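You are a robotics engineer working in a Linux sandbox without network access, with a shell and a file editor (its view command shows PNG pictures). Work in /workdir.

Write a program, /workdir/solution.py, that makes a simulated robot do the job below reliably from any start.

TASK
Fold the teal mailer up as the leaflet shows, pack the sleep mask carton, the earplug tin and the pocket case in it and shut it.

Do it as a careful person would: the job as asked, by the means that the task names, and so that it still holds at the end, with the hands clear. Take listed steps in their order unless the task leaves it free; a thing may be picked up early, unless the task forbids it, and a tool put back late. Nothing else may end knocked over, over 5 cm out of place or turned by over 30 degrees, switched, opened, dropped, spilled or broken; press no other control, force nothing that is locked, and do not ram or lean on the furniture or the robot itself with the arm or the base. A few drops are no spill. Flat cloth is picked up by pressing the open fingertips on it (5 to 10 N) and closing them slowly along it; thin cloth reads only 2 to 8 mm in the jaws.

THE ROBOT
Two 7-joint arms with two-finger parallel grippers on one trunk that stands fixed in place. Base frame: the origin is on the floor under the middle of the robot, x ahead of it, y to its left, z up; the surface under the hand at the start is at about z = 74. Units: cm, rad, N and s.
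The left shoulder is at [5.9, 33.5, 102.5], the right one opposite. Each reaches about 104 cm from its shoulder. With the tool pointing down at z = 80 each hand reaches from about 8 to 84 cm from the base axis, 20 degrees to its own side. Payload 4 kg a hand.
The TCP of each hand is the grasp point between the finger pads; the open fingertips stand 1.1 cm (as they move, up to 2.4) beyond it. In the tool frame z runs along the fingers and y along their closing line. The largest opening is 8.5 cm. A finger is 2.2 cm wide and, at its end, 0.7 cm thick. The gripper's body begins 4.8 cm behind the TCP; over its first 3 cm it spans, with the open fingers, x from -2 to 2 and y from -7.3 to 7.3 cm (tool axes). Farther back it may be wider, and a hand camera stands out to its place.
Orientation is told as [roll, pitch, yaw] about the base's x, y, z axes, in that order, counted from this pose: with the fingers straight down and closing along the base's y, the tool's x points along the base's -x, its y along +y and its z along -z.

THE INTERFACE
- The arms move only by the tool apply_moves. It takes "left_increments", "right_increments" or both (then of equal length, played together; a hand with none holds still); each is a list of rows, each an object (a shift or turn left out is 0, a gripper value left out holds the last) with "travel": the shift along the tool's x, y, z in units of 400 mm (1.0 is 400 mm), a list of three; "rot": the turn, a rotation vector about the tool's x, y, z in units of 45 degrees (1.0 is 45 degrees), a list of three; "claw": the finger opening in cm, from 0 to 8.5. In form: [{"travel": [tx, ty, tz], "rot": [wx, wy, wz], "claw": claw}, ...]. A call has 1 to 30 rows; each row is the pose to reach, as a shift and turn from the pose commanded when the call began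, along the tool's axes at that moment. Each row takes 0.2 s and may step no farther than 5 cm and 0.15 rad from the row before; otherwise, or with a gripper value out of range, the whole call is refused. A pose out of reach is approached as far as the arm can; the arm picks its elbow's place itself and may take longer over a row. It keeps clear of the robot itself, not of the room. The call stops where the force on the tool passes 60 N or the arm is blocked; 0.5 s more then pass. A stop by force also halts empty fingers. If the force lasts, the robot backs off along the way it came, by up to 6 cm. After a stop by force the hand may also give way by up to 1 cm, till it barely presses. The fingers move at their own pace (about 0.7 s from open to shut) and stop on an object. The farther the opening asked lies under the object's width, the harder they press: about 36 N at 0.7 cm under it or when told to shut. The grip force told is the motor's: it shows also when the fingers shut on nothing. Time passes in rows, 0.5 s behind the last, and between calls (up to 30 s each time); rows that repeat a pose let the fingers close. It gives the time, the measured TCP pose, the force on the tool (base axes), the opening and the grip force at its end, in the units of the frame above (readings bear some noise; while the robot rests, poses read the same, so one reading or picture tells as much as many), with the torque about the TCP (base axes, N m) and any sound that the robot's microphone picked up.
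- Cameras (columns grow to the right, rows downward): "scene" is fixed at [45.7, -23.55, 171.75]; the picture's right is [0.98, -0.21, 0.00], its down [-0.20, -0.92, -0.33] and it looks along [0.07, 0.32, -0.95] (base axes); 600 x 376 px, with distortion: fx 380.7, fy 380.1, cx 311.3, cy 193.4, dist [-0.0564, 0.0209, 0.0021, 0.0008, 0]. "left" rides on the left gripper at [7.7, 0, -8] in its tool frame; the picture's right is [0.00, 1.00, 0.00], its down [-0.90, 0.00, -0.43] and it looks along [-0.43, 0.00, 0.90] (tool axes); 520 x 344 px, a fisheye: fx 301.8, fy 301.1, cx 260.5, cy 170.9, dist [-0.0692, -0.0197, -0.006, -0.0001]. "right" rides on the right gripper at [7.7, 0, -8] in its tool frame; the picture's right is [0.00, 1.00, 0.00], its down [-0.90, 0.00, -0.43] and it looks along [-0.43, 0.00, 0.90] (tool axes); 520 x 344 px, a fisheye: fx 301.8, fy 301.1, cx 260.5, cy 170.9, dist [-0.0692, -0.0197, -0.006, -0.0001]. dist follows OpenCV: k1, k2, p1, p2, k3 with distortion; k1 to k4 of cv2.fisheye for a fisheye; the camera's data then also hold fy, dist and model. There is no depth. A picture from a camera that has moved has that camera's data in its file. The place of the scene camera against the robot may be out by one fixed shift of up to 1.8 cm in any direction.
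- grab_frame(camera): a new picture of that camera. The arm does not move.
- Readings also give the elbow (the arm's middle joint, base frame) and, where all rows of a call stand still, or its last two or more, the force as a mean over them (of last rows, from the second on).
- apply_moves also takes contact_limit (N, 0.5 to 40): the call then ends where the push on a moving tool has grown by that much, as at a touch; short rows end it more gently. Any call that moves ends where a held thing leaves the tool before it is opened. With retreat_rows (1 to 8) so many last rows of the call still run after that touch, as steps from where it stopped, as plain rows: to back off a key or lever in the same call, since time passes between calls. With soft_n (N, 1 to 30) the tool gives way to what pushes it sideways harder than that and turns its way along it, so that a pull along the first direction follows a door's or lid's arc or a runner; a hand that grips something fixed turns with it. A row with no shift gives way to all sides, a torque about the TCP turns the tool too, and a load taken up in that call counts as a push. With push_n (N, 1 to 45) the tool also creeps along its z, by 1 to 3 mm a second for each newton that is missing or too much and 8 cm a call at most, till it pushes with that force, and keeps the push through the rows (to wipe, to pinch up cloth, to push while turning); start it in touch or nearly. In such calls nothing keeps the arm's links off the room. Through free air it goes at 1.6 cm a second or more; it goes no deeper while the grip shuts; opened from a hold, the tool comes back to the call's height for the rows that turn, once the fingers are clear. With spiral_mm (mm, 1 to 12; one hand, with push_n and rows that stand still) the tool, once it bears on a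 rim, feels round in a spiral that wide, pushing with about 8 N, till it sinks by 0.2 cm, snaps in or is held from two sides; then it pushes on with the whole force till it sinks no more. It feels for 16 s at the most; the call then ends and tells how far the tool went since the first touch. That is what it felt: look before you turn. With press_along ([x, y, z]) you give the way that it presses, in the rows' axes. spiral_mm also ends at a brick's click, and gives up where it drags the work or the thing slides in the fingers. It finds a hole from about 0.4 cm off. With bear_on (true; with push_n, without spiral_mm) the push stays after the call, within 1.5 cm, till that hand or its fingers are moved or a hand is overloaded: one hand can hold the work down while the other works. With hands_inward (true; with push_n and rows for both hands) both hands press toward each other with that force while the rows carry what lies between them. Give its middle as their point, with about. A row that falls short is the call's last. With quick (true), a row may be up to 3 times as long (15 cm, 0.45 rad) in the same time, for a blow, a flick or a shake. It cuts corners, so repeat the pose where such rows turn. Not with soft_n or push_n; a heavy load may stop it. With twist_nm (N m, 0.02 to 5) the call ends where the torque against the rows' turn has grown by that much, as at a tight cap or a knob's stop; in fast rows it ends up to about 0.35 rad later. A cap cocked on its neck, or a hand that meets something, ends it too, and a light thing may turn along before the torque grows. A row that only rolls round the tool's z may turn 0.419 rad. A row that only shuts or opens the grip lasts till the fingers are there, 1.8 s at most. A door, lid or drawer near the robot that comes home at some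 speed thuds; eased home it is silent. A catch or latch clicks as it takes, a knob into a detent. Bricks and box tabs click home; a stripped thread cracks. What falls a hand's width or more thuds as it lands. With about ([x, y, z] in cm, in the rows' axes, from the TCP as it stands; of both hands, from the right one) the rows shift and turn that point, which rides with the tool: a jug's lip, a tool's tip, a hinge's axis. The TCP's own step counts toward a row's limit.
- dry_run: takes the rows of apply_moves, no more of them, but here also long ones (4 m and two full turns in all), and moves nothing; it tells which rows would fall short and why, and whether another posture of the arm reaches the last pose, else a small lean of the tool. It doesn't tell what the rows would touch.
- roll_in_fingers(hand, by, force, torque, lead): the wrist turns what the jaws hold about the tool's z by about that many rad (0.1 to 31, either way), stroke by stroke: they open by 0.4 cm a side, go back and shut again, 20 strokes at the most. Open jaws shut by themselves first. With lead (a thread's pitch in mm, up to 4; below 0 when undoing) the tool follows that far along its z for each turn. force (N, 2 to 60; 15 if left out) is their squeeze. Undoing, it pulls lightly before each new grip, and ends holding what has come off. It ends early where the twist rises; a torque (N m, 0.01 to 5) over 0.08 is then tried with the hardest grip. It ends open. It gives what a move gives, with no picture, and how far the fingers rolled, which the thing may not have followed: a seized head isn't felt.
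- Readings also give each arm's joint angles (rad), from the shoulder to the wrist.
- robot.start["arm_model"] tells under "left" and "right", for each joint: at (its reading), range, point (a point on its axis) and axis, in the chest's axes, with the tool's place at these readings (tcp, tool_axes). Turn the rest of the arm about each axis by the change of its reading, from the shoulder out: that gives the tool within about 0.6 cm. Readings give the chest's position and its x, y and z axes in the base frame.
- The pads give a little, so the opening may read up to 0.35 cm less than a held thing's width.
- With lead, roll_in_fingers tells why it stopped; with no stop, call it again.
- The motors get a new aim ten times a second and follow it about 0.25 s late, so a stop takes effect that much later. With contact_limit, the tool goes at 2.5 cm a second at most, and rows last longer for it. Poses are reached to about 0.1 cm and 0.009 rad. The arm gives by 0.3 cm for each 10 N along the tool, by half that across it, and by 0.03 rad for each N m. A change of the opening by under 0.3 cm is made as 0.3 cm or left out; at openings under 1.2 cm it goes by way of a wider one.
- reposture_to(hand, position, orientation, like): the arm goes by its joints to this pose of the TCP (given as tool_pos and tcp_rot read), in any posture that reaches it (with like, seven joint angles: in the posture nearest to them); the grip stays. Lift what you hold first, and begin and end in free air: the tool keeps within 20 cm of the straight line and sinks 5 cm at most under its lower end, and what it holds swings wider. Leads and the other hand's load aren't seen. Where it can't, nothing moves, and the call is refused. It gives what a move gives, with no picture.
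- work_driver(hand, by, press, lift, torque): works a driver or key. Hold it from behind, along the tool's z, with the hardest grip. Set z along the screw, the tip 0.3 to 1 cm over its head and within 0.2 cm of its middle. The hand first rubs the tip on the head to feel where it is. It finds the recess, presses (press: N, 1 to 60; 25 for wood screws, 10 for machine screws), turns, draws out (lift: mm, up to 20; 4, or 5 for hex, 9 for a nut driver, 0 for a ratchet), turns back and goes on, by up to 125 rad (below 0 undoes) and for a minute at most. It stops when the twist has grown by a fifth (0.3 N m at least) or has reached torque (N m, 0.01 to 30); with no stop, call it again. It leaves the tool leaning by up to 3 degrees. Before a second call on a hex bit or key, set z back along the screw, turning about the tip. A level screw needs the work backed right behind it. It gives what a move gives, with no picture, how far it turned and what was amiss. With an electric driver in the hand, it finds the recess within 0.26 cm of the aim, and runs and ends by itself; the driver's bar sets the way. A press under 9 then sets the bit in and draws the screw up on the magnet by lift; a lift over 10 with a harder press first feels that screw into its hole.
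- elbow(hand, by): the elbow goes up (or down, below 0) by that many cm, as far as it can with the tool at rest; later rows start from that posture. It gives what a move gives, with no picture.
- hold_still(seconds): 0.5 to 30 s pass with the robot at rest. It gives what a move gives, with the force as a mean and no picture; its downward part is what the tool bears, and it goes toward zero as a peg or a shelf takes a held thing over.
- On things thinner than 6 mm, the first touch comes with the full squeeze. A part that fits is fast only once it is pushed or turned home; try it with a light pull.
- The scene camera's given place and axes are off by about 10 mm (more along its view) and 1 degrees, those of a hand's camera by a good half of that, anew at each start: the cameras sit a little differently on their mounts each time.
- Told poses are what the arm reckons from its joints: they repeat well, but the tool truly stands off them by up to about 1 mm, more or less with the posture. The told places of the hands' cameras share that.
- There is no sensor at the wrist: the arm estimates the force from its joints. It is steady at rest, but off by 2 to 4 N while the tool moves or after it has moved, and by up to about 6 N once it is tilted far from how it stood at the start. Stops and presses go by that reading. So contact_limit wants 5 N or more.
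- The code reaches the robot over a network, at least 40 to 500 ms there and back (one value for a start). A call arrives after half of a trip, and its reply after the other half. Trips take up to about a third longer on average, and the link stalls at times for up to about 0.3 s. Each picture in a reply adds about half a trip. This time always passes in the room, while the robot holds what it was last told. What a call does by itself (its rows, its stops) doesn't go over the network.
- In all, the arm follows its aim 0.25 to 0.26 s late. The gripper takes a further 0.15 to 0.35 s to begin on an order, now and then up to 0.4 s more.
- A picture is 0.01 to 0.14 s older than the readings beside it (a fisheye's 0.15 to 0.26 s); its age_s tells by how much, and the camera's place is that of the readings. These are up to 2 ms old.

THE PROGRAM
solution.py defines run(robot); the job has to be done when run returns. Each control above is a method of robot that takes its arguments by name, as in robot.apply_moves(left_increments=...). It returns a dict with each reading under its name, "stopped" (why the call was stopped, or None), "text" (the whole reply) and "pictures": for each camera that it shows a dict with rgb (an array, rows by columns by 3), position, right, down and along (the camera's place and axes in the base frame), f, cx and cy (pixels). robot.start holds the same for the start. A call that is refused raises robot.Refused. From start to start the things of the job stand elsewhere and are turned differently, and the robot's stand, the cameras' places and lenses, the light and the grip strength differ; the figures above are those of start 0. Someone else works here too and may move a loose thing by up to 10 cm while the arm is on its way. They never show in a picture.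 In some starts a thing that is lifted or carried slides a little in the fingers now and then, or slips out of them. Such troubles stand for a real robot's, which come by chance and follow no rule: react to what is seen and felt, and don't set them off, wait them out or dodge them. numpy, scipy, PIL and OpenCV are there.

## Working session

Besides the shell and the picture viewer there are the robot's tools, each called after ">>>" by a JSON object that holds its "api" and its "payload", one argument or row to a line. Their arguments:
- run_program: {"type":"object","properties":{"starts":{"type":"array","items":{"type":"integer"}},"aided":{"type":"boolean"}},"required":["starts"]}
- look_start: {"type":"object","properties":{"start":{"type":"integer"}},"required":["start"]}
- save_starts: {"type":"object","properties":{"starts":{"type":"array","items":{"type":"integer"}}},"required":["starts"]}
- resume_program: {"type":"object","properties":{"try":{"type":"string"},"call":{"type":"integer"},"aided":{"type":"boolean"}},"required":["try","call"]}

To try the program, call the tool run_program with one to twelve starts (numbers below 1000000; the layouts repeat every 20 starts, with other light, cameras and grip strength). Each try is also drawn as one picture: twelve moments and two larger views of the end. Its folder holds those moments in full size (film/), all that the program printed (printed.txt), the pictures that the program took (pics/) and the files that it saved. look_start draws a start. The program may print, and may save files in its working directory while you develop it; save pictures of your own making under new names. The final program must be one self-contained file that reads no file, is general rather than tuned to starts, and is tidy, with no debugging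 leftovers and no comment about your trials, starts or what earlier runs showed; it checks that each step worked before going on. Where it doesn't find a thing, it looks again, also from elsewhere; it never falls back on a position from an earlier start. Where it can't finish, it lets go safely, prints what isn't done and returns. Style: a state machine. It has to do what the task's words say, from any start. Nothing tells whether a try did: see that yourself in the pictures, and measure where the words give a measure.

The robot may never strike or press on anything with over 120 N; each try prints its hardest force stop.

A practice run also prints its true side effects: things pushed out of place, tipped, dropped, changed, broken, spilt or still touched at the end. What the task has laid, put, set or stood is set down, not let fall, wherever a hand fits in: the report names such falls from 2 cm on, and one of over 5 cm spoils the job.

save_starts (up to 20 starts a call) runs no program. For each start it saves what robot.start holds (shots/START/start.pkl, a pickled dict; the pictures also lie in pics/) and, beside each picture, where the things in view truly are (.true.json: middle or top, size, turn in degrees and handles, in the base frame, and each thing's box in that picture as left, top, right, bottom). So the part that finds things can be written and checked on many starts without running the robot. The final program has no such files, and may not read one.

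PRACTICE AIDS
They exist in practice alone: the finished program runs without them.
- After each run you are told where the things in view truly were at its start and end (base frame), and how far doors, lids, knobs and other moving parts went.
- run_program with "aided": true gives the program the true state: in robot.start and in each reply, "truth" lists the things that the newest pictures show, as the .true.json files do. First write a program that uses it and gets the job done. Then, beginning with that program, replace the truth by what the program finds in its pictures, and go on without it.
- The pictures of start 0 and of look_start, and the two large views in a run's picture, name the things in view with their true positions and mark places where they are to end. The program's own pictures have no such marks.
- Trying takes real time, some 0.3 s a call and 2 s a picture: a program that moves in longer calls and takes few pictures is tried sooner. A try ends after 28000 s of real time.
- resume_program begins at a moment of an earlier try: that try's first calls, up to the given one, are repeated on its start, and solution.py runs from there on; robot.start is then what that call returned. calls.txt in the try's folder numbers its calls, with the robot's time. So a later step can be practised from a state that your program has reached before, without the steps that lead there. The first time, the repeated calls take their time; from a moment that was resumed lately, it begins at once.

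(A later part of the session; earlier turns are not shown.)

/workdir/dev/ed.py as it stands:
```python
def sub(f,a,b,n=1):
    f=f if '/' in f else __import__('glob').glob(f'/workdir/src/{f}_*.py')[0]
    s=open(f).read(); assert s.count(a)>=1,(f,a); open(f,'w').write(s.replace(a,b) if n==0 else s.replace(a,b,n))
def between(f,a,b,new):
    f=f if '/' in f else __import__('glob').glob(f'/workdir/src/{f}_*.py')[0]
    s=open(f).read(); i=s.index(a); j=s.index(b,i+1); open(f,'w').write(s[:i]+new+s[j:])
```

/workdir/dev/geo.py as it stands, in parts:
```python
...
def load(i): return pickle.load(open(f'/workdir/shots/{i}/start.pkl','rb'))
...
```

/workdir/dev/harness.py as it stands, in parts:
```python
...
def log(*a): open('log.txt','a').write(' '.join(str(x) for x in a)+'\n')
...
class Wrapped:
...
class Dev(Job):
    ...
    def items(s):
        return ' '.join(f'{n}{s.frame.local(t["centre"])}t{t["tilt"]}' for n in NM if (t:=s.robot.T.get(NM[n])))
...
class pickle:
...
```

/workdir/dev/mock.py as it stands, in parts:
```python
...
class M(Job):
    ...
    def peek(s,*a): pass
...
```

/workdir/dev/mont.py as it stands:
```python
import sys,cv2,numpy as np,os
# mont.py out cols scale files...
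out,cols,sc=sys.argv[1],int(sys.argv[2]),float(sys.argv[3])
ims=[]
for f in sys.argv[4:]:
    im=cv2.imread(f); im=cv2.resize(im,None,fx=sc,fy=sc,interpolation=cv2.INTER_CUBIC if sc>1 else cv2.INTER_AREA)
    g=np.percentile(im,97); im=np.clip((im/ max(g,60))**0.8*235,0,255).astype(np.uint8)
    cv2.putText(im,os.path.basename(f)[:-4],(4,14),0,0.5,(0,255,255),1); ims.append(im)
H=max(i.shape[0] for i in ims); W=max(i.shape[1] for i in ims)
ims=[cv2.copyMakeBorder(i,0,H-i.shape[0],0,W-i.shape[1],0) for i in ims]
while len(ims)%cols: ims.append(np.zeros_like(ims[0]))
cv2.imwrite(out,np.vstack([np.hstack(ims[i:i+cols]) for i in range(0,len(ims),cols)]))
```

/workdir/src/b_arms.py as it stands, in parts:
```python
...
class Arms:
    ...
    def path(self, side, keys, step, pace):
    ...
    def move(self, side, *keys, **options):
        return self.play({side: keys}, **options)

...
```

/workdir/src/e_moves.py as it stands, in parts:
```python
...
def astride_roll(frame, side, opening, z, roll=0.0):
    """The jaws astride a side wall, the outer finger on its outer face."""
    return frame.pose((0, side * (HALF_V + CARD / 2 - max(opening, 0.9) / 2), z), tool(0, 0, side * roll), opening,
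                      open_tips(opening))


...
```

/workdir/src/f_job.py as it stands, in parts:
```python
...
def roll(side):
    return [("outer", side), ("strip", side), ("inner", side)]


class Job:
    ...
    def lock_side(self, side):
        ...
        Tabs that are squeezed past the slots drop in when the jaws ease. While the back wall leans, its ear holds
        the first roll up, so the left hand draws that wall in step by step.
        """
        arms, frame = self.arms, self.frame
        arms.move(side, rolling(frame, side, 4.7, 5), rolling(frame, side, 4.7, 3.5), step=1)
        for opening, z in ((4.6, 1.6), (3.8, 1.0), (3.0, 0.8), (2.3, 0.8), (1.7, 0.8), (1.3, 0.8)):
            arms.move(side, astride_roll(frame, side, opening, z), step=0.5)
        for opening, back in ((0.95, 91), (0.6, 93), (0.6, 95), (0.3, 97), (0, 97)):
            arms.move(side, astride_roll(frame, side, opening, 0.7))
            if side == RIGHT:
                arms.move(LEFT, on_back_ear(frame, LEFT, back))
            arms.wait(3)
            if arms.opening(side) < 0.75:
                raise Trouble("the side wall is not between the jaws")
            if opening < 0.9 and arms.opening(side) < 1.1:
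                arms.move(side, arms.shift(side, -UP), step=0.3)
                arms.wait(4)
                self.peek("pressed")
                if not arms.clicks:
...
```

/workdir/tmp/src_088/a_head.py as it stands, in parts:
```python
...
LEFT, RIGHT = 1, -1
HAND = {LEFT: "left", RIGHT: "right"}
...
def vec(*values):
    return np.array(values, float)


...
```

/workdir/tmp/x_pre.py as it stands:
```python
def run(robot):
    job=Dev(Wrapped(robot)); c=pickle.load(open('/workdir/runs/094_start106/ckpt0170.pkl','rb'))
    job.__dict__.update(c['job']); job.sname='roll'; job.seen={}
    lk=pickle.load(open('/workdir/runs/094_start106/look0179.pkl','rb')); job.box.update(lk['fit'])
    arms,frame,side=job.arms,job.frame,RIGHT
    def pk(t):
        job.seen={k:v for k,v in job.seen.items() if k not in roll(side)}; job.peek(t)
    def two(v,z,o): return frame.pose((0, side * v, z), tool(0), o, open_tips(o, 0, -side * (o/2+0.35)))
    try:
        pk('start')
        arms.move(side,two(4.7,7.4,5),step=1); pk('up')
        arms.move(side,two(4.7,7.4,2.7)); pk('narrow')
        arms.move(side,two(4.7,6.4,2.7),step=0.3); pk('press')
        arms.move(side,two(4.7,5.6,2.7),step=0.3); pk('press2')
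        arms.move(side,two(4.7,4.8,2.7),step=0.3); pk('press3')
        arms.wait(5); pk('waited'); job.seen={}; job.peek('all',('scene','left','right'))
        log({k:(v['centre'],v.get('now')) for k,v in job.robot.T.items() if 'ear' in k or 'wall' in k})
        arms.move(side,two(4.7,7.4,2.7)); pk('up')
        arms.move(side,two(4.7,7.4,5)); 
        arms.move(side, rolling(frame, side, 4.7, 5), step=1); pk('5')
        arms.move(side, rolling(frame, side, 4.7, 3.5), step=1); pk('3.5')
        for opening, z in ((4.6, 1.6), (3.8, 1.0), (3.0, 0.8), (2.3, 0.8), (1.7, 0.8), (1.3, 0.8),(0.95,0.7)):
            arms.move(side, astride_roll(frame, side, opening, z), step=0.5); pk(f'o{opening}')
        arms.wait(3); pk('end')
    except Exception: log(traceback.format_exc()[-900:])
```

```bash
cd /workdir && cat runs/096*/log.txt | cut -c1-1200; ls runs/096*/pics | tr '\n' ' '
```

```text
  1 start |l[2.7 8.7 3.2] F[2. 2. 6.] o0.31 |r[-0.2 -7.5  6.1] F[-2. -0.  0.] o4.97 [44.8, 26.8, 74.1] 0 t 0 rs62 lbe90 ri36 ro90 lfe92 rfe101 rbe90 lo5 rw-3 
  3 up |l[2.7 8.7 3.2] F[1. 1. 7.] o0.31 |r[ 0.1 -7.6  7.1] F[-3. -0. -2.] o4.97 [44.7, 26.8, 74.2] 0 t 0 rs55 ri27 ro90 
  5 narrow |l[2.7 8.7 3.2] F[1. 1. 6.] o0.31 |r[ 0.  -6.4  7.4] F[-2. -0. -1.] o2.68 [44.7, 26.8, 74.1] 0 t 0 ri28 rs54 ro90 
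  7 press |l[2.7 8.7 3.2] F[1. 1. 6.] o0.31 |r[ 0.  -6.4  6.9] F[-5. -1.  8.] o2.68 [44.7, 26.8, 74.1] 0 t 0 ri33 rs57 ro90 
  9 press2 |l[2.7 8.7 3.2] F[2. 1. 5.] o0.31 |r[ 0.1 -6.3  6.7] F[-6. -3. 16.] o2.73 [44.7, 26.8, 74.1] 0 t 0 ri24 rs67 ro90 
  11 press3 |l[2.7 8.7 3.2] F[1. 1. 5.] o0.31 |r[ 0.1 -6.3  6.7] F[-6. -4. 25.] o2.76 [44.7, 26.8, 74.1] 0 t 0 ri24 rs69 ro90 
  13 waited |l[2.7 8.7 3.1] F[-0.  1.  5.] o0.31 |r[ 0.1 -6.3  6.6] F[-7. -5. 26.] o2.76 [44.8, 26.8, 74.1] 0 t 0 ri25 rs74 ro89 rw-1 
  16 all |l[2.7 8.7 3.1] F[-0.  1.  5.] o0.31 |r[ 0.1 -6.3  6.6] F[-7. -5. 26.] o2.76 [44.8, 26.8, 74.1] 0 t 0 lbe90 ri25 rs74 lfe92 ro89 lo4 rbe90 rfe101 
{'earplug tin': ([38.8, -5.6, 75.3], None), 'left back ear': ([47.8, 35.3, 77.1], 90.0), 'right inner wall': ([44.8, 21.7, 80.2], 24.6), 'right wall top': ([44.8, 18.3, 80.6], 73.9), 'left front ear': ([41.6, 35.2, 77.2], 91.9), 'right outer wall': ([44.8, 18.0, 77.3], 89.3), 'left outer wall': ([44.7, 38.8, 74.4], 4.5), 'right back ear': ([47.9, 18.3, 77.1], 89.8), 'right front ear': ([41.6, 18.8, 77.2], 101.0), 'left wall top': ([44.7, 42.3, 74.7], 0.9)}
  18 up |l[2.7 8.7 3.1] F[1. 0. 4.] o0.31 |r[ 0.1 -6.4  7.3] F[-1. -0. -2.] o2.68 [44.8, 26.8, 74.1] 1 t 0 ri25 rs60 ro88 
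  21 5 |l[2.7 8.7 3.2] F[ 2. -0.  3.] o0.31 |r[ 0.1 -7.5  4.8] F[-4. -1.  2.] o4.97 [44.8, 26.8, 74.1] 1 t 0 rs78 ri40 ro88 
  23 3.5 |l[2.7 8.7 3.2] F[2. 1. 3.] o0.31 |r[ 0.1 -7.5  3.2] F[-3.  1. -0.] o4.99 [44.8, 26.8, 74.1] 1 t 0 rs93 ri41 ro90 rfe98 
  25 o4.6 |l[2.7 8.7 3.2] F[1. 1. 4.] o0.31 |r[ 0.1 -6.7  1.4] F[-2.  1.  0.] o4.60 [44.8, 26.8, 74.1] 1 t 0 ri44 ro90 rs98 rfe95 BA91 
  27 o3.8 |l[2.7 8.7 3.2] F[1. 1. 5.] o0.31 |r[ 0.1 -7.1  0.9] F[-1.  0. -0.] o3.80 [44.9, 26.8, 74.1] 1 t 0 ri53 ro90 rs99 
  29 o3.0 |l[2.7 8.7 3.2] F[1. 0. 5.] o0.31 |r[ 0.1 -7.5  0.7] F[-0.  2. -1.] o3.04 [44.9, 26.7, 74.2] 1 t 0 ri61 ro90 rfe93 rs98 FR90 
  31 o2.3 |l[2.7 8.7 3.2] F[ 1. -0.  4.] o0.31 |r[ 0.1 -7.8  0.8] F[-2.  1.  0.] o2.47 [44.9, 26.7, 74.2] 1 t 0 ri77 ro89 rfe90 rs88 
   ! 32 ['stopped in row 1 (right hand): the held thing left the tool; the commanded pose is now the measured one']
   ! 33 ['stopped in row 1 (right hand): the held thing left the tool; the commanded pose is now the measured one']
  35 o1.7 |l[2.7 8.7 3.2] F[ 0.  0. -1.] o0.31 |r[-0.  -8.1  0.6] F[-1. -2.  0.] o1.72 [44.9, 26.7, 74.2] 2 t 0 ri109 ro90 rs69 
  37 o1.3 |l[2.7 8.7 3.2] F[-0. -1. -1.] o0.31 |r[-0.1 -8.4  0.6] F[-2.  0. -2.] o1.33 [44.9, 26.7, 74.2] 2 t 0 ro90 ri109 rs69 
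  39 o0.95 |l[2.8 8.7 3.2] F[ 1. -1. -1.] o0.31 |r[-0.1 -8.5  0.5] F[-1.  0. -2.] o0.99 [44.9, 26.7, 74.2] 1 t 0 ro90 ri110 rs70 
  41 end |l[2.7 8.7 3.2] F[ 1. -1. -1.] o0.31 |r[-0.1 -8.5  0.5] F[-1.  0. -2.] o0.99 [44.9, 26.7, 74.2] 1 t 0 ro90 ri109 rs71 
239_scene.json 239_scene.png 241_scene.json 241_scene.png 243_scene.json 243_scene.png 245_scene.json 245_scene.png 247_scene.json 247_scene.png 249_scene.json 249_scene.png 251_scene.json 251_scene.png 252_scene.json 252_scene.png 253_left.json 253_left.png 254_right.json 254_right.png 256_scene.json 256_scene.png 259_scene.json 259_scene.png 261_scene.json 261_scene.png 263_scene.json 263_scene.png 265_scene.json 265_scene.png 267_scene.json 267_scene.png 269_scene.json 269_scene.png 273_scene.json 273_scene.png 275_scene.json 275_scene.png 277_scene.json 277_scene.png 279_scene.json 279_scene.png 
```

```bash
cd /workdir && python3 - <<'E'
import sys; sys.path.insert(0,'dev')
from ed import *
sub('f','''            arms.move(side, astride_roll(frame, side, opening, z), step=0.5)
''','''            arms.move(side, astride_roll(frame, side, opening, z), step=0.5)
            self.peek(f"o{opening}")
''')
sub('f','''            arms.move(side, astride_roll(frame, side, opening, 0.7))
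''','''            arms.move(side, astride_roll(frame, side, opening, 0.7))
            self.peek(f"c{opening}")
''')
E
dev/mk "PEEK=['roll']; STOP='pack'; TRUTH=False; HALT=True; CAMS=('scene',)"; grep -h "roll_side\|click\|== pack ('carton" runs/088_start1{08,09,10,11,13,15,16,17}/log.txt | cut -c1-100
```

```text
178 == roll_side (-1,) try0 t=468
   ! 212 ['heard: click, click', 'stopped in row 1 (right hand): the held thing left the tool; the c
225 == roll_side (1,) try0 t=562
   ! 254 ['heard: click, click']
267 == pack ('carton',) try0 t=644
170 == roll_side (-1,) try0 t=484
   ! 210 ['heard: click, click']
222 == roll_side (1,) try0 t=605
   ! 251 ['heard: click, click']
264 == pack ('carton',) try0 t=700
178 == roll_side (-1,) try0 t=489
   ! 212 ['heard: click, click']
224 == roll_side (1,) try0 t=584
   ! 249 ['heard: click, click', 'stopped in row 1 (left hand): the held thing left the tool; the co
262 == pack ('carton',) try0 t=657
170 == roll_side (-1,) try0 t=463
   ! 208 ['heard: click, click']
221 == roll_side (1,) try0 t=575
   ! 247 ['heard: click, click']
258 == pack ('carton',) try0 t=648
178 == roll_side (-1,) try0 t=518
   ! 212 ['heard: click, click']
225 == roll_side (1,) try0 t=624
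   ! 250 ['heard: click, click', 'stopped in row 1 (left hand): the held thing left the tool; the co
263 == pack ('carton',) try0 t=713
178 == roll_side (-1,) try0 t=480
   ! 212 ['heard: click, click', 'stopped in row 1 (right hand): the held thing left the tool; the c
225 == roll_side (1,) try0 t=577
   ! 254 ['heard: click, click']
267 == pack ('carton',) try0 t=661
178 == roll_side (-1,) try0 t=480
   ! 216 ['heard: click, click']
229 == roll_side (1,) try0 t=589
   ! 253 ['heard: click, click', 'stopped in row 1 (left hand): the held thing left the tool; the co
267 == pack ('carton',) try0 t=664
178 == roll_side (-1,) try0 t=471
   ! 213 ['heard: click, click']
224 == roll_side (1,) try0 t=568
   ! 250 ['heard: click, click']
261 == pack ('carton',) try0 t=643
```

>>> {"api": "resume_program", "payload": {
  "try": "088_start109",
  "call": 170,
  "aided": true
}}

```text
start 109: the program ran to its end; ended at 642 s after 88 calls; force stops 0; side effects: order box left back ear is still touched; order box right inner is still touched; picture: runs/097_start109/film.png
truly, at the start (base frame, cm): teal mailer middle [40.2, 24.1, 74.1], turned -117.0 degrees; sleep mask carton middle [48.5, -7.1, 75.3], turned -11.0 degrees; teal mailer inside top [40.6, 23.9, 74.3], turned -117.0 degrees; earplug tin middle [46.8, -14.4, 75.3], turned -23.0 degrees; pocket case middle [45.6, -21.3, 75.3], turned -7.0 degrees; order tray middle [46.9, -13.9, 74.5], turned -13.0 degrees; teal mailer left wall top middle [47.2, 37.9, 74.1], turned to 0.0 degrees (shut 90.0, open 0.0); teal mailer left back ear middle [52.9, 30.0, 74.1], turned to 0.0 degrees (shut 90.0, open 0.0); teal mailer left outer wall middle [45.6, 34.8, 74.1], turned to -0.0 degrees (shut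 90.0, open 0.0); teal mailer left inner wall middle [48.8, 41.0, 74.1], turned to 0.0 degrees (shut 90.0, open 0.0); teal mailer left lid wing middle [60.4, 25.2, 74.1], turned to 0.0 degrees (shut 90.0, open 0.0); teal mailer left front ear middle [37.5, 37.8, 74.1], turned to -0.0 degrees (shut 90.0, open 0.0); teal mailer back wall middle [48.1, 20.1, 74.1], turned to -0.0 degrees (shut 90.0, open 0.0); teal mailer lid middle [55.8, 16.2, 74.1], turned to -0.0 degrees (shut 90.0, open 0.0); teal mailer front wall middle [32.4, 28.1, 74.1], turned to 0.0 degrees (shut 90.0, open 0.0); teal mailer right lid wing middle [51.3, 7.3, 74.1], turned to 0.0 degrees (shut 90.0, open 0.0)
truly, at the end (base frame, cm): teal mailer middle [44.9, 22.0, 74.1], turned -90.0 degrees; sleep mask carton middle [48.5, -7.1, 75.3], turned -11.0 degrees; teal mailer inside top [45.3, 22.0, 74.3], turned -90.0 degrees; earplug tin middle [46.8, -14.4, 75.3], turned -23.0 degrees; teal mailer right outer wall middle [44.9, 13.2, 77.3], turned to 90.1 degrees (shut 90.0, open 0.0); teal mailer right inner wall middle [44.9, 13.9, 77.7], turned to 115.6 degrees (shut 90.0, open 0.0); teal mailer left back ear middle [47.9, 30.5, 77.1], turned to 89.5 degrees (shut 90.0, open 0.0); teal mailer right front ear middle [41.8, 13.5, 77.2], turned to 89.8 degrees (shut 90.0, open 0.0); teal mailer right wall top middle [44.9, 13.5, 80.6], turned to 61.9 degrees (shut 90.0, open 0.0); teal mailer left front ear middle [41.7, 30.4, 77.2], turned to 91.6 degrees (shut 90.0, open 0.0); teal mailer left outer wall middle [44.8, 34.0, 74.4], turned to 4.4 degrees (shut 90.0, open 0.0); teal mailer left lid wing middle [50.4, 32.0, 86.0], turned to 0.1 degrees (shut 90.0, open 0.0); teal mailer left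 wall top middle [44.8, 37.5, 74.7], turned to 0.6 degrees (shut 90.0, open 0.0); teal mailer back wall middle [50.5, 22.0, 77.3], turned to 91.4 degrees (shut 90.0, open 0.0); teal mailer front wall middle [39.2, 22.0, 77.3], turned to 89.8 degrees (shut 90.0, open 0.0); teal mailer right lid wing middle [50.5, 12.0, 86.0], turned to -1.5 degrees (shut 90.0, open 0.0)
truly, parts that move: teal mailer left wall top turns from 90 (shut) to 0 (open) degrees: 0 at the start, -0.4 to 0.6 on the way, 0.6 at the end; teal mailer left back ear turns from 90 (shut) to 0 (open) degrees: 0 at the start, -17.4 to 155 on the way, 89.5 at the end; teal mailer left outer wall turns from 90 (shut) to 0 (open) degrees: -0 at the start, -0 to 17.4 on the way, 4.4 at the end; teal mailer left inner wall turns from 90 (shut) to 0 (open) degrees: 0 at the start, 0 to 0.5 on the way, 0.4 at the end; teal mailer left lid wing turns from 90 (shut) to 0 (open) degrees: 0 at the start, 0 to 0.1 on the way, 0.1 at the end; teal mailer left front ear turns from 90 (shut) to 0 (open) degrees: -0 at the start, -62.5 to 153.6 on the way, 91.6 at the end; teal mailer back wall turns from 90 (shut) to 0 (open) degrees: -0 at the start, -0.1 to 146.5 on the way, 91.4 at the end; teal mailer lid turns from 90 (shut) to 0 (open) degrees: -0 at the start, -0 to 7.3 on the way, 0.1 at the end
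```

```bash
cd /workdir && cat runs/097*/log.txt | cut -c1-220
```

```text
resume /workdir/runs/088_start109/ckpt0170.pkl 0.1
170 == roll_side (-1,) try0 t=484
  179 look [45.1 22.  -0.1] err [ 0.1 -0.  -0.1] sup 0.79 BA 65/66
  189 half |l[-5.7  3.4  3.1] F[-0. -0.  0.] o0.27 |r[ 0.1 -7.4  6.3] F[-0. -1.  4.] o5.03 [45.0, 22.0, 74.2] 0 t 0 rs61 ri32 ro91 rbe100 lo5 
  197 upright |l[2.6 8.7 3.1] F[4. 1. 8.] o0.27 |r[ 0.  -7.6  6.2] F[-2.  0.  3.] o4.99 [44.9, 22.1, 74.2] 0 t 0 rs64 rbe92 rw-3 
  200 o4.6 |l[2.6 8.6 3.1] F[3. 1. 8.] o0.27 |r[ 0.1 -6.6  1.5] F[-4.  0.  1.] o4.60 [44.9, 22.0, 74.1] 0 t 0 ri77 rs66 BA91 
  202 o3.8 |l[2.6 8.6 3.1] F[2. 2. 7.] o0.27 |r[ 0.2 -7.   1.1] F[-4. -0.  2.] o3.82 [44.9, 22.0, 74.1] 0 t 0 ri86 
  204 o3.0 |l[2.5 8.6 3.1] F[2. 1. 7.] o0.27 |r[ 0.1 -7.5  0.9] F[-4. -2.  2.] o2.85 [44.8, 22.0, 74.1] 0 t 0 ri96 lbe90 rfe94 
  206 o2.3 |l[2.5 8.6 3.1] F[1. 0. 7.] o0.27 |r[ 0.1 -7.8  0.9] F[-2. -1.  0.] o2.38 [44.8, 22.0, 74.1] 0 t 0 ri102 rs64 
   ! 207 ['stopped in row 1 (right hand): the held thing left the tool; the commanded pose is now the measured one']
  209 o1.7 |l[2.5 8.7 3.1] F[-0.  1.  6.] o0.27 |r[ 0.1 -8.   0.9] F[-1. -1.  2.] o1.72 [44.8, 22.1, 74.1] 0 t 0 ri110 rbe90 rs62 rfe90 
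  211 o1.3 |l[2.6 8.6 3.1] F[-1. -0.  9.] o0.27 |r[-0.  -8.4  0.8] F[-2. -1.  1.] o1.09 [44.8, 22.0, 74.1] 0 t 0 ri116 
  213 c0.95 |l[2.6 8.6 3.1] F[-1.  0.  9.] o0.27 |r[-0.  -8.4  0.8] F[-2.  0.  3.] o0.94 [44.8, 22.0, 74.1] 0 t 0 ri118 
  217 c0.6 |l[2.8 8.6 3.3] F[-1.  2.  5.] o0.27 |r[-0.  -8.5  0.7] F[-2.  1.  1.] o0.94 [44.9, 22.0, 74.2] 0 t 0 BA88 
  222 pressed |l[2.7 8.6 3.2] F[0. 0. 6.] o0.27 |r[ 0.  -8.5  0.7] F[-6. -5. 17.] o0.94 [44.9, 22.0, 74.1] 0 t 0 BA90 
  224 eased |l[2.7 8.6 3.2] F[-0. -0.  7.] o0.27 |r[-0.  -8.4  0.7] F[-3.  1.  1.] o1.36 [44.9, 22.0, 74.2] 0 t 0 ri116 
  227 c0.6 |l[2.8 8.6 3.2] F[ 0. -1.  6.] o0.27 |r[ 0.  -8.5  0.7] F[-2.  0.  1.] o0.94 [44.9, 22.0, 74.2] 0 t 0 ri118 
  232 pressed |l[2.6 8.6 3.1] F[ 0. -0.  7.] o0.27 |r[ 0.  -8.5  0.7] F[-6. -4. 16.] o0.94 [44.9, 22.0, 74.1] 0 t 0 BA91 
  234 eased |l[2.6 8.6 3.1] F[-0. -0.  7.] o0.27 |r[ 0.  -8.5  0.7] F[-2.  2.  1.] o1.33 [44.9, 22.0, 74.1] 0 t 0 ri116 
  237 c0.3 |l[2.7 8.6 3.1] F[-0. -0.  8.] o0.27 |r[ 0.  -8.5  0.7] F[-1.  0.  1.] o0.94 [44.9, 22.0, 74.1] 0 t 0 ri118 
  242 pressed |l[2.7 8.6 3.1] F[ 2.  0. 10.] o0.27 |r[ 0.  -8.5  0.7] F[-5. -5. 17.] o0.94 [44.9, 22.0, 74.1] 0 t 0  
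  244 eased |l[2.7 8.6 3.1] F[ 1.  0. 11.] o0.27 |r[-0.  -8.5  0.7] F[-1.  1.  1.] o1.36 [44.9, 22.0, 74.2] 0 t 0 ri116 
  247 c0 |l[2.7 8.6 3.1] F[ 1.  0. 10.] o0.27 |r[-0.  -8.5  0.7] F[-1. -0.  1.] o0.94 [44.9, 22.0, 74.2] 0 t 0 ri118 
  252 pressed |l[2.7 8.6 3.1] F[2. 1. 8.] o0.27 |r[ 0.  -8.5  0.6] F[-6. -4. 13.] o0.94 [44.9, 22.0, 74.1] 0 t 0  
  254 eased |l[2.7 8.6 3.1] F[1. 1. 9.] o0.27 |r[ 0.  -8.4  0.7] F[-2.  1. -0.] o1.33 [44.9, 22.0, 74.1] 0 t 0 ri116 
  TROUBLE 255 the tabs do not click home ['roll_side:1268', 'lock_side:1239'] |l[2.7 8.6 3.1] F[1. 1. 9.] o0.27 |r[ 0.  -8.5  0.7] F[-2.  1.  0.] o1.33
```

>>> {"api": "resume_program", "payload": {
  "try": "088_start109",
  "call": 222,
  "aided": true
}}

```text
start 109: the program ran to its end; ended at 691 s after 45 calls; force stops 0; side effects: none; picture: runs/098_start109/film.png
truly, at the start (base frame, cm): teal mailer middle [40.2, 24.1, 74.1], turned -117.0 degrees; sleep mask carton middle [48.5, -7.1, 75.3], turned -11.0 degrees; teal mailer inside top [40.6, 23.9, 74.3], turned -117.0 degrees; earplug tin middle [46.8, -14.4, 75.3], turned -23.0 degrees; pocket case middle [45.6, -21.3, 75.3], turned -7.0 degrees; order tray middle [46.9, -13.9, 74.5], turned -13.0 degrees; teal mailer left wall top middle [47.2, 37.9, 74.1], turned to 0.0 degrees (shut 90.0, open 0.0); teal mailer left back ear middle [52.9, 30.0, 74.1], turned to 0.0 degrees (shut 90.0, open 0.0); teal mailer left outer wall middle [45.6, 34.8, 74.1], turned to -0.0 degrees (shut 90.0, open 0.0); teal mailer left inner wall middle [48.8, 41.0, 74.1], turned to 0.0 degrees (shut 90.0, open 0.0); teal mailer left lid wing middle [60.4, 25.2, 74.1], turned to 0.0 degrees (shut 90.0, open 0.0); teal mailer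 left front ear middle [37.5, 37.8, 74.1], turned to -0.0 degrees (shut 90.0, open 0.0); teal mailer back wall middle [48.1, 20.1, 74.1], turned to -0.0 degrees (shut 90.0, open 0.0); teal mailer lid middle [55.8, 16.2, 74.1], turned to -0.0 degrees (shut 90.0, open 0.0); teal mailer front wall middle [32.4, 28.1, 74.1], turned to 0.0 degrees (shut 90.0, open 0.0); teal mailer right lid wing middle [51.3, 7.3, 74.1], turned to 0.0 degrees (shut 90.0, open 0.0)
truly, at the end (base frame, cm): teal mailer middle [44.9, 10.0, 74.1], turned -90.0 degrees; sleep mask carton middle [48.5, -7.1, 75.3], turned -11.0 degrees; teal mailer inside top [45.3, 10.0, 74.3], turned -90.0 degrees; earplug tin middle [46.8, -14.4, 75.3], turned -23.0 degrees; pocket case middle [45.6, -21.3, 75.3], turned -7.0 degrees; teal mailer left lid wing middle [50.8, 20.1, 86.0], turned to 0.1 degrees (shut 90.0, open 0.0); teal mailer right lid wing middle [50.9, 0.0, 86.0], turned to -1.2 degrees (shut 90.0, open 0.0); teal mailer tuck flap middle [51.1, 10.0, 94.2], turned to -0.0 degrees (shut 90.0, open 0.0); teal mailer left wall top middle [44.9, 18.5, 80.6], turned to 69.6 degrees (shut 90.0, open 0.0); teal mailer right wall top middle [44.9, 1.5, 80.4], turned to 92.9 degrees (shut 90.0, open 0.0); teal mailer lid middle [50.9, 10.0, 85.9], turned to -0.8 degrees (shut 90.0, open 0.0); teal mailer left inner wall middle [44.9, 18.1, 77.6], turned to 108.7 degrees (shut 90.0, open 0.0); teal mailer left outer wall middle [44.9, 18.9, 77.3], turned to 89.8 degrees (shut 90.0, open 0.0); teal mailer right outer wall middle [44.9, 1.2, 77.3], turned to 89.6 degrees (shut 90.0, open 0.0); teal mailer right inner wall middle [44.9, 1.9, 77.3], turned to 86.5 degrees (shut 90.0, open 0.0);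 teal mailer front wall middle [39.2, 10.0, 77.3], turned to 89.6 degrees (shut 90.0, open 0.0)
truly, parts that move: teal mailer left wall top turns from 90 (shut) to 0 (open) degrees: 0 at the start, -0.4 to 99.5 on the way, 69.6 at the end; teal mailer left back ear turns from 90 (shut) to 0 (open) degrees: 0 at the start, 0 to 91.1 on the way, 89.5 at the end; teal mailer left outer wall turns from 90 (shut) to 0 (open) degrees: -0 at the start, -0 to 90.4 on the way, 89.8 at the end; teal mailer left inner wall turns from 90 (shut) to 0 (open) degrees: 0 at the start, 0 to 109.2 on the way, 108.7 at the end; teal mailer left lid wing turns from 90 (shut) to 0 (open) degrees: 0 at the start, 0 to 0.1 on the way, 0.1 at the end; teal mailer left front ear turns from 90 (shut) to 0 (open) degrees: -0 at the start, -0 to 91.9 on the way, 89.5 at the end; teal mailer back wall turns from 90 (shut) to 0 (open) degrees: -0 at the start, -0 to 88.8 on the way, 88.8 at the end; teal mailer lid turns from 90 (shut) to 0 (open) degrees: -0 at the start, -1.2 to 0.2 on the way, -0.8 at the end
```

```bash
cd /workdir && cat runs/098*/log.txt | cut -c1-220
```

```text
resume /workdir/runs/088_start109/ckpt0222.pkl 0.1
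222 == roll_side (1,) try0 t=605
  230 look [45.1 10.1  0.4] err [ 0.2 -0.   0.4] sup 0.61 BA 90/89
  240 half |l[0.  7.5 6.1] F[0. 1. 2.] o5.03 |r[-5.9 -2.7  3.1] F[-1. -2.  0.] o0.27 [44.9, 10.0, 74.2] 0 t 0 ls83 li11 lo90 
  243 o4.6 |l[0.  6.7 1.4] F[-0.  0.  2.] o4.68 |r[-5.9 -2.6  3.1] F[-3. -1.  3.] o0.27 [44.9, 10.0, 74.2] 0 t 0 li42 ls99 
  245 o3.8 |l[0.1 7.1 0.8] F[-0. -0.  2.] o3.78 |r[-5.9 -2.6  3.1] F[-1. -2.  1.] o0.27 [44.9, 10.0, 74.2] 0 t 0 li53 
  247 o3.0 |l[0.  7.5 0.8] F[ 0. -1.  1.] o3.00 |r[-5.9 -2.6  3.1] F[-1. -2.  1.] o0.27 [44.9, 10.1, 74.2] 0 t 0 li60 lfe90 
  249 o2.3 |l[0.1 7.8 0.8] F[ 0. -3.  4.] o2.57 |r[-5.9 -2.6  3.1] F[-0.  0.  1.] o0.27 [44.9, 10.1, 74.2] 0 t 0 li74 ls89 
  251 o1.7 |l[0.1 8.1 0.9] F[-0. -4.  6.] o1.99 |r[-5.9 -2.5  3.1] F[-0.  1.  2.] o0.27 [44.9, 10.1, 74.2] 0 t 0 li92 ls78 
  253 o1.3 |l[0.  8.3 1. ] F[-0. -4.  4.] o1.56 |r[-5.9 -2.6  3.1] F[-1. -0.  2.] o0.31 [44.9, 10.1, 74.2] 1 t 0 li102 ls72 
  255 c0.95 |l[0.1 8.5 0.9] F[-1. -2.  5.] o1.09 |r[-5.9 -2.6  3.1] F[-0. -1.  1.] o0.27 [44.9, 10.1, 74.2] 0 t 0 li109 ls69 
  266 look [45.1 10.   0.3] err [0.2 0.  0.3] sup 0.75 ls 93/70 LI -0/-1 li 86/109 lo 90/90
267 == pack ('carton',) try0 t=691
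```

```bash
cd /workdir && cat > tmp/x_lock.py <<'E'

def run(robot):
    job=Dev(Wrapped(robot)); c=pickle.load(open(f'/workdir/runs/{SRC}/ckpt0170.pkl','rb'))
    job.__dict__.update(c['job']); job.sname='roll'; job.seen={}
    lk=pickle.load(open(f'/workdir/runs/{SRC}/look0179.pkl','rb')); job.box.update(lk['fit'])
    arms,frame,side=job.arms,job.frame,RIGHT
    def pk(t):
        job.seen={k:v for k,v in job.seen.items() if k not in roll(side)}; job.peek(t)
        T=job.robot.T
        a=[T.get(f'{HAND[side]} {n}',{}).get('now') for n in ('outer wall','wall top','inner wall')]
        if None not in a: log('      v=',round(8.83+6.3*np.cos(np.radians(a[0]))+0.7*np.cos(np.radians(a[0]+a[1]))+6.45*np.cos(np.radians(sum(a))),2),a)
        if arms.clicks: raise SystemExit
    def A(o,z,r=0,claw=None,dv=0): 
        p=astride_roll(frame,side,o,z,r); p=p._replace(p=p.p+frame.axes@vec(0,side*dv,0)); return p if claw is None else p._replace(claw=claw)
    try:
        pk('start')
        exec(CODE)
    except SystemExit: pass
    except Exception: log(traceback.format_exc()[-900:])
E
cat > tmp/code.txt <<'E'
CODE='''
for o in (1.0,0.9,0.8,0.6):
    arms.move(side,A(1.5,0.8)); arms.move(side,A(1.5,2.4)); pk('high')
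    arms.move(side,A(o,1.4),step=0.2); pk(f'slide{o}')
    arms.move(side,A(o,0.4),step=0.2); pk(f'slid{o}')
'''
E
dev/mk "PEEK=['roll']; CAMS=('scene',); SRC='097_start109'; $(cat tmp/code.txt)" tmp/x_lock.py
```

```text
(no output)
```

>>> {"api": "resume_program", "payload": {
  "try": "097_start109",
  "call": 210,
  "aided": true
}}

```text
start 109: the program ran to its end; ended at 601 s after 31 calls; force stops 0; side effects: order box lid is still touched; order box left back ear is still touched; order box right side is still touched; order box right inner is still touched; picture: runs/099_start109/film.png
truly, at the start (base frame, cm): teal mailer middle [40.2, 24.1, 74.1], turned -117.0 degrees; sleep mask carton middle [48.5, -7.1, 75.3], turned -11.0 degrees; teal mailer inside top [40.6, 23.9, 74.3], turned -117.0 degrees; earplug tin middle [46.8, -14.4, 75.3], turned -23.0 degrees; pocket case middle [45.6, -21.3, 75.3], turned -7.0 degrees; order tray middle [46.9, -13.9, 74.5], turned -13.0 degrees; teal mailer left wall top middle [47.2, 37.9, 74.1], turned to 0.0 degrees (shut 90.0, open 0.0); teal mailer left back ear middle [52.9, 30.0, 74.1], turned to 0.0 degrees (shut 90.0, open 0.0); teal mailer left outer wall middle [45.6, 34.8, 74.1], turned to -0.0 degrees (shut 90.0, open 0.0); teal mailer left inner wall middle [48.8, 41.0, 74.1], turned to 0.0 degrees (shut 90.0, open 0.0); teal mailer left lid wing middle [60.4, 25.2, 74.1], turned to 0.0 degrees (shut 90.0, open 0.0); teal mailer left front ear middle [37.5, 37.8, 74.1], turned to -0.0 degrees (shut 90.0, open 0.0); teal mailer back wall middle [48.1, 20.1, 74.1], turned to -0.0 degrees (shut 90.0, open 0.0); teal mailer lid middle [55.8, 16.2, 74.1], turned to -0.0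 degrees (shut 90.0, open 0.0); teal mailer front wall middle [32.4, 28.1, 74.1], turned to 0.0 degrees (shut 90.0, open 0.0); teal mailer right lid wing middle [51.3, 7.3, 74.1], turned to 0.0 degrees (shut 90.0, open 0.0)
truly, at the end (base frame, cm): teal mailer middle [44.9, 22.1, 74.1], turned -89.0 degrees; sleep mask carton middle [48.5, -7.1, 75.3], turned -11.0 degrees; teal mailer inside top [45.3, 22.1, 74.3], turned -89.0 degrees; earplug tin middle [46.8, -14.4, 75.3], turned -23.0 degrees; pocket case middle [45.6, -21.3, 75.3], turned -7.0 degrees; teal mailer right inner wall middle [45.0, 13.9, 77.7], turned to 118.7 degrees (shut 90.0, open 0.0); teal mailer right outer wall middle [45.0, 13.3, 77.3], turned to 90.4 degrees (shut 90.0, open 0.0); teal mailer left back ear middle [47.9, 30.6, 77.1], turned to 89.6 degrees (shut 90.0, open 0.0); teal mailer right wall top middle [45.0, 13.6, 80.6], turned to 60.9 degrees (shut 90.0, open 0.0); teal mailer right back ear middle [48.1, 13.6, 77.1], turned to 90.0 degrees (shut 90.0, open 0.0); teal mailer right front ear middle [41.9, 13.6, 77.2], turned to 90.0 degrees (shut 90.0, open 0.0); teal mailer left front ear middle [41.7, 30.5, 77.2], turned to 91.6 degrees (shut 90.0, open 0.0); teal mailer left outer wall middle [44.8, 34.1, 74.4], turned to 4.2 degrees (shut 90.0, open 0.0); teal mailer left lid wing middle [50.3, 32.2, 86.0], turned to 0.1 degrees (shut 90.0, open 0.0); teal mailer left wall top middle [44.7, 37.6, 74.6], turned to 0.6 degrees (shut 90.0, open 0.0); teal mailer back wall middle [50.5, 22.2, 77.3], turned to 91.4 degrees (shut 90.0, open 0.0)
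truly, parts that move: teal mailer left wall top turns from 90 (shut) to 0 (open) degrees: 0 at the start, -0.4 to 0.6 on the way, 0.6 at the end; teal mailer left back ear turns from 90 (shut) to 0 (open) degrees: 0 at the start, 0 to 91.1 on the way, 89.6 at the end; teal mailer left outer wall turns from 90 (shut) to 0 (open) degrees: -0 at the start, -0 to 17.4 on the way, 4.2 at the end; teal mailer left inner wall turns from 90 (shut) to 0 (open) degrees: 0 at the start, 0 to 0.4 on the way, 0.4 at the end; teal mailer left lid wing turns from 90 (shut) to 0 (open) degrees: 0 at the start, 0 to 0.1 on the way, 0.1 at the end; teal mailer left front ear turns from 90 (shut) to 0 (open) degrees: -0 at the start, -0 to 91.9 on the way, 91.6 at the end; teal mailer back wall turns from 90 (shut) to 0 (open) degrees: -0 at the start, -0 to 91.4 on the way, 91.4 at the end; teal mailer lid turns from 90 (shut) to 0 (open) degrees: -0 at the start, -0 to 0.2 on the way, 0.1 at the end
```

```bash
cd /workdir && cat runs/099*/log.txt | cut -c1-220
```

```text
  1 start |l[2.6 8.6 3.1] F[-1. -0.  9.] o0.27 |r[ 0.  -8.4  0.8] F[-2. -1.  1.] o1.09 [44.8, 22.0, 74.1] 0 t 0 ro90 ri116 lbe90 rbe90 rfe90 rs62 lfe92 lo4 BA91 
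      v= 8.0 [90.2, 61.7, 116.4]
  4 high |l[2.6 8.6 3.1] F[0. 2. 8.] o0.31 |r[-0.  -8.2  2.3] F[-3. -1. -3.] o1.56 [44.9, 21.9, 74.4] 0 t 2 ri114 ro90 rs58 
      v= 7.34 [89.9, 58.1, 113.9]
   ! 5 ['stopped in row 6 (right hand): the held thing left the tool; the commanded pose is now the measured one']
  7 slide1.0 |l[2.6 8.6 3.1] F[1. 0. 4.] o0.27 |r[-0.  -8.4  1.4] F[-2.  1. -1.] o1.01 [44.9, 22.0, 74.2] 1 t 0 ri119 ro90 rs60 
      v= 8.07 [90.4, 59.6, 119.0]
  9 slid1.0 |l[2.6 8.6 3.1] F[2. 0. 4.] o0.27 |r[ 0.1 -8.4  0.5] F[-1. -1.  2.] o1.05 [44.9, 22.0, 74.1] 1 t 0 ro90 ri119 rs60 
      v= 8.09 [90.4, 59.6, 119.2]
  12 high |l[2.6 8.6 3.1] F[1. 0. 5.] o0.31 |r[-0.  -8.3  2.4] F[-3. -1. -3.] o1.56 [44.9, 21.9, 74.3] 1 t 1 ri117 ro90 rs55 
      v= 7.32 [89.9, 54.6, 117.0]
  14 slide0.9 |l[2.6 8.7 3.1] F[2. 2. 5.] o0.27 |r[ 0.1 -8.4  1.8] F[-2. -1.  6.] o1.05 [45.0, 22.1, 74.2] 1 t 0 ri120 ro90 rs59 
      v= 8.09 [90.4, 58.8, 120.0]
   ! 15 ['stopped in row 4 (right hand): the held thing left the tool; the commanded pose is now the measured one']
  17 slid0.9 |l[2.6 8.7 3.1] F[2. 1. 1.] o0.27 |r[ 0.1 -8.4  0.7] F[-2. -1.  6.] o0.97 [44.9, 22.0, 74.1] 1 t 0 ro90 ri119 rs61 
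      v= 8.17 [90.4, 60.8, 118.8]
  20 high |l[2.6 8.7 3.2] F[1. 2. 4.] o0.31 |r[ 0.  -8.2  2.4] F[-3. -2. -1.] o1.52 [44.9, 21.9, 74.4] 1 t 2 ri118 ro90 rs55 
      v= 7.38 [90.0, 54.7, 117.5]
  22 slide0.8 |l[2.6 8.7 3.1] F[1. 2. 3.] o0.27 |r[ 0.  -8.4  1.9] F[-3. -1.  6.] o1.01 [44.9, 22.0, 74.1] 1 t 0 ri120 ro90 rs59 
      v= 8.13 [90.4, 59.1, 120.0]
  24 slid0.8 |l[2.6 8.7 3.1] F[1. 2. 3.] o0.27 |r[ 0.2 -8.4  0.9] F[-1. -1.  6.] o0.97 [45.0, 22.0, 74.1] 1 t 0 ro90 ri119 rs61 
      v= 8.17 [90.4, 60.8, 118.8]
  27 high |l[2.6 8.6 3.1] F[1. 1. 2.] o0.31 |r[-0.  -8.2  2.4] F[-0. -0. -3.] o1.56 [44.9, 21.9, 74.4] 1 t 1 ri117 ro90 rs55 
      v= 7.32 [89.9, 54.8, 116.8]
  29 slide0.6 |l[2.6 8.7 3.1] F[2. 2. 1.] o0.27 |r[ 0.  -8.4  2. ] F[-1. -1.  8.] o0.94 [44.9, 22.1, 74.1] 1 t 0 ri120 ro90 rs60 
      v= 8.17 [90.4, 59.5, 120.0]
  31 slid0.6 |l[2.6 8.7 3.1] F[2. 2. 1.] o0.27 |r[ 0.1 -8.4  1.7] F[-4. -6. 19.] o0.97 [44.9, 22.1, 74.1] 1 t 0 ri119 ro90 rs61 
      v= 8.17 [90.4, 60.8, 118.8]
```

```bash
cd /workdir && python3 - <<'E'
from PIL import Image
a=Image.open('runs/096_start106/pics/254_right.png').resize((1300,860),Image.LANCZOS); a.save('tmp/v1.png')
s=Image.open('runs/096_start106/pics/252_scene.png'); print(s.size)
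E
python3 dev/mont.py tmp/v2.png 2 1.3 runs/096_start106/pics/253_left.png runs/096_start106/pics/252_scene.png
```

```text
(600, 376)
```

View /workdir/tmp/v1.png

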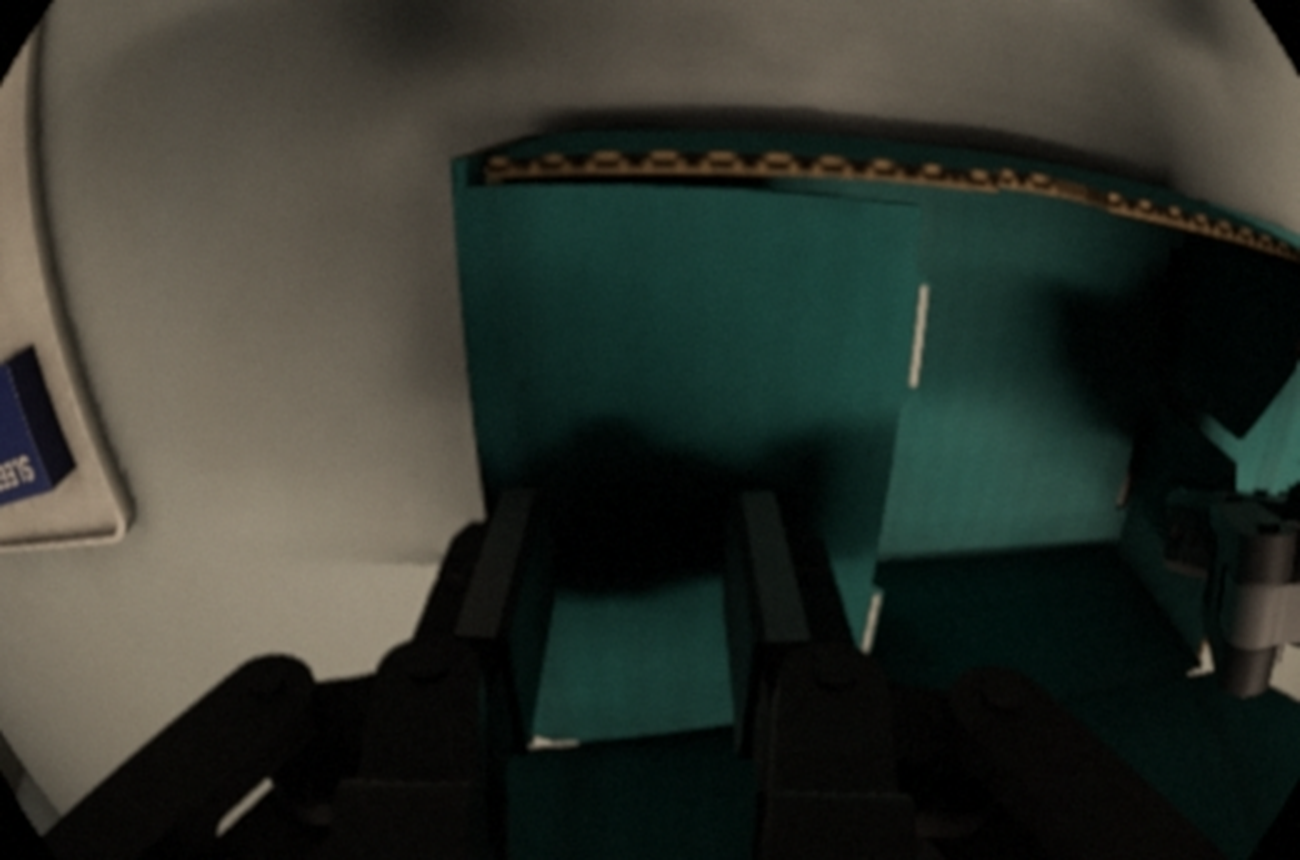

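```bash
cd /workdir && python3 - <<'E'
import json,glob
f=sorted(glob.glob('shots/0/**/*.true.json',recursive=True)); print(f)
seen={}
for g in sorted(glob.glob('shots/*/**/*.true.json',recursive=True)):
    d=json.load(open(g)); d=d if isinstance(d,list) else d.get('things',d)
    for t in d:
        seen.setdefault(t['name'],t)
for k,t in seen.items(): print({a:b for a,b in t.items() if a not in ('box','pixels')})
E
```

```text
['shots/0/pics/000_left.true.json', 'shots/0/pics/000_right.true.json', 'shots/0/pics/000_scene.true.json']
{'name': 'teal mailer', 'centre': [48.2, 17.0, 74.1], 'size': [17.6, 11.3, 0.3], 'yaw': -74.0, 'tilt': 0, 'foot_top_z': [74.0, 74.3]}
{'name': 'sleep mask carton', 'centre': [53.4, -15.0, 75.3], 'size': [9.5, 4.8, 1.8], 'yaw': 28.0, 'tilt': 0, 'foot_top_z': [74.4, 76.2]}
{'name': 'teal mailer inside', 'top': [48.6, 17.1, 74.3], 'size': [13.2, 8.6], 'yaw': -74.0}
{'name': 'earplug tin', 'centre': [56.7, -21.7, 75.3], 'size': [5.3, 5.3, 1.8], 'yaw': 16.0, 'tilt': 0, 'foot_top_z': [74.4, 76.2]}
{'name': 'pocket case', 'centre': [60.1, -27.8, 75.3], 'size': [3.5, 3.5, 1.8], 'yaw': 32.0, 'tilt': 0, 'foot_top_z': [74.4, 76.2]}
{'name': 'teal mailer back wall', 'centre': [56.7, 19.4, 74.1], 'moves': 'turns', 'axis': [0.27, -0.96, 0.0], 'pivot': [53.6, 18.5, 74.1], 'now': -0.0, 'shut_open': [90.0, 0.0]}
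{'name': 'teal mailer left outer wall', 'centre': [45.0, 28.6, 74.1], 'moves': 'turns', 'axis': [0.96, 0.27, 0.0], 'pivot': [45.8, 25.5, 74.1], 'now': -0.0, 'shut_open': [90.0, 0.0]}
{'name': 'teal mailer left back ear', 'centre': [53.6, 29.9, 74.1], 'handles': [[52.7, 31.7, 74.1]], 'moves': 'turns', 'axis': [0.96, 0.27, 0.0], 'pivot': [54.4, 27.6, 74.1], 'now': 0.0, 'shut_open': [90.0, 0.0]}
{'name': 'teal mailer front wall', 'centre': [39.7, 14.7, 74.1], 'moves': 'turns', 'axis': [-0.27, 0.96, 0.0], 'pivot': [42.7, 15.5, 74.1], 'now': 0.0, 'shut_open': [90.0, 0.0]}
{'name': 'teal mailer left wall top', 'centre': [44.0, 32.0, 74.1], 'moves': 'turns', 'axis': [0.96, 0.27, 0.0], 'pivot': [44.1, 31.6, 74.1], 'now': 0.0, 'shut_open': [90.0, 0.0]}
{'name': 'teal mailer left front ear', 'centre': [36.9, 25.3, 74.1], 'handles': [[36.7, 27.3, 74.1]], 'moves': 'turns', 'axis': [0.96, 0.27, 0.0], 'pivot': [37.3, 22.8, 74.1], 'now': -0.0, 'shut_open': [90.0, 0.0]}
{'name': 'teal mailer lid', 'centre': [65.0, 21.7, 74.1], 'moves': 'turns', 'axis': [0.27, -0.96, 0.0], 'pivot': [59.7, 20.2, 74.1], 'now': -0.0, 'shut_open': [90.0, 0.0]}
{'name': 'teal mailer right back ear', 'centre': [59.5, 8.8, 74.1], 'handles': [[59.6, 6.8, 74.1]], 'moves': 'turns', 'axis': [-0.96, -0.27, 0.0], 'pivot': [59.0, 11.2, 74.1], 'now': 0.0, 'shut_open': [90.0, 0.0]}
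{'name': 'teal mailer right outer wall', 'centre': [51.4, 5.5, 74.1], 'moves': 'turns', 'axis': [-0.96, -0.27, 0.0], 'pivot': [50.5, 8.5, 74.1], 'now': -0.0, 'shut_open': [90.0, 0.0]}
{'name': 'teal mailer left lid wing', 'centre': [62.3, 31.4, 74.1], 'handles': [[62.8, 33.9, 74.1]], 'moves': 'turns', 'axis': [0.96, 0.27, 0.0], 'pivot': [62.8, 29.1, 74.1], 'now': 0.0, 'shut_open': [90.0, 0.0]}
{'name': 'teal mailer left inner wall', 'centre': [43.1, 35.3, 74.1], 'handles': [[42.5, 37.5, 74.1]], 'moves': 'turns', 'axis': [0.96, 0.27, 0.0], 'pivot': [43.9, 32.3, 74.1], 'now': 0.0, 'shut_open': [90.0, 0.0]}
{'name': 'teal mailer right wall top', 'centre': [49.3, 13.6, 74.1], 'moves': 'turns', 'axis': [-0.72, -0.69, 0.0], 'pivot': [49.1, 13.8, 74.1], 'now': 0.0, 'shut_open': [90.0, 0.0]}
{'name': 'teal mailer right lid wing', 'centre': [58.1, 29.6, 74.1], 'handles': [[60.5, 28.8, 74.1]], 'moves': 'turns', 'axis': [-0.72, -0.69, 0.0], 'pivot': [56.4, 31.2, 74.1], 'now': 0.0, 'shut_open': [90.0, 0.0]}
{'name': 'teal mailer right inner wall', 'centre': [51.7, 11.1, 74.1], 'handles': [[53.3, 9.4, 74.1]], 'moves': 'turns', 'axis': [-0.72, -0.69, 0.0], 'pivot': [49.5, 13.3, 74.1], 'now': 0.0, 'shut_open': [90.0, 0.0]}
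{'name': 'teal mailer right front ear', 'centre': [39.9, 10.8, 74.1], 'handles': [[41.6, 9.7, 74.1]], 'moves': 'turns', 'axis': [-0.72, -0.69, 0.0], 'pivot': [38.0, 12.5, 74.1], 'now': -0.0, 'shut_open': [90.0, 0.0]}
{'name': 'order tray', 'centre': [37.4, -15.8, 74.5], 'size': [14.0, 24.0, 1.1], 'yaw': -132.0, 'tilt': 0, 'foot_top_z': [74.0, 75.1]}
{'name': 'teal mailer tuck flap', 'centre': [58.1, 28.2, 74.1], 'handles': [[59.5, 29.6, 74.1]], 'moves': 'turns', 'axis': [0.69, -0.72, 0.0], 'pivot': [56.1, 26.3, 74.1], 'now': -0.0, 'shut_open': [90.0, 0.0]}
{'name': 'leaflet', 'centre': [81.9, 20.6, 87.3], 'size': [42.0, 19.3, 26.5], 'yaw': -88.0, 'tilt': 0, 'foot_top_z': [74.0, 100.5]}
```

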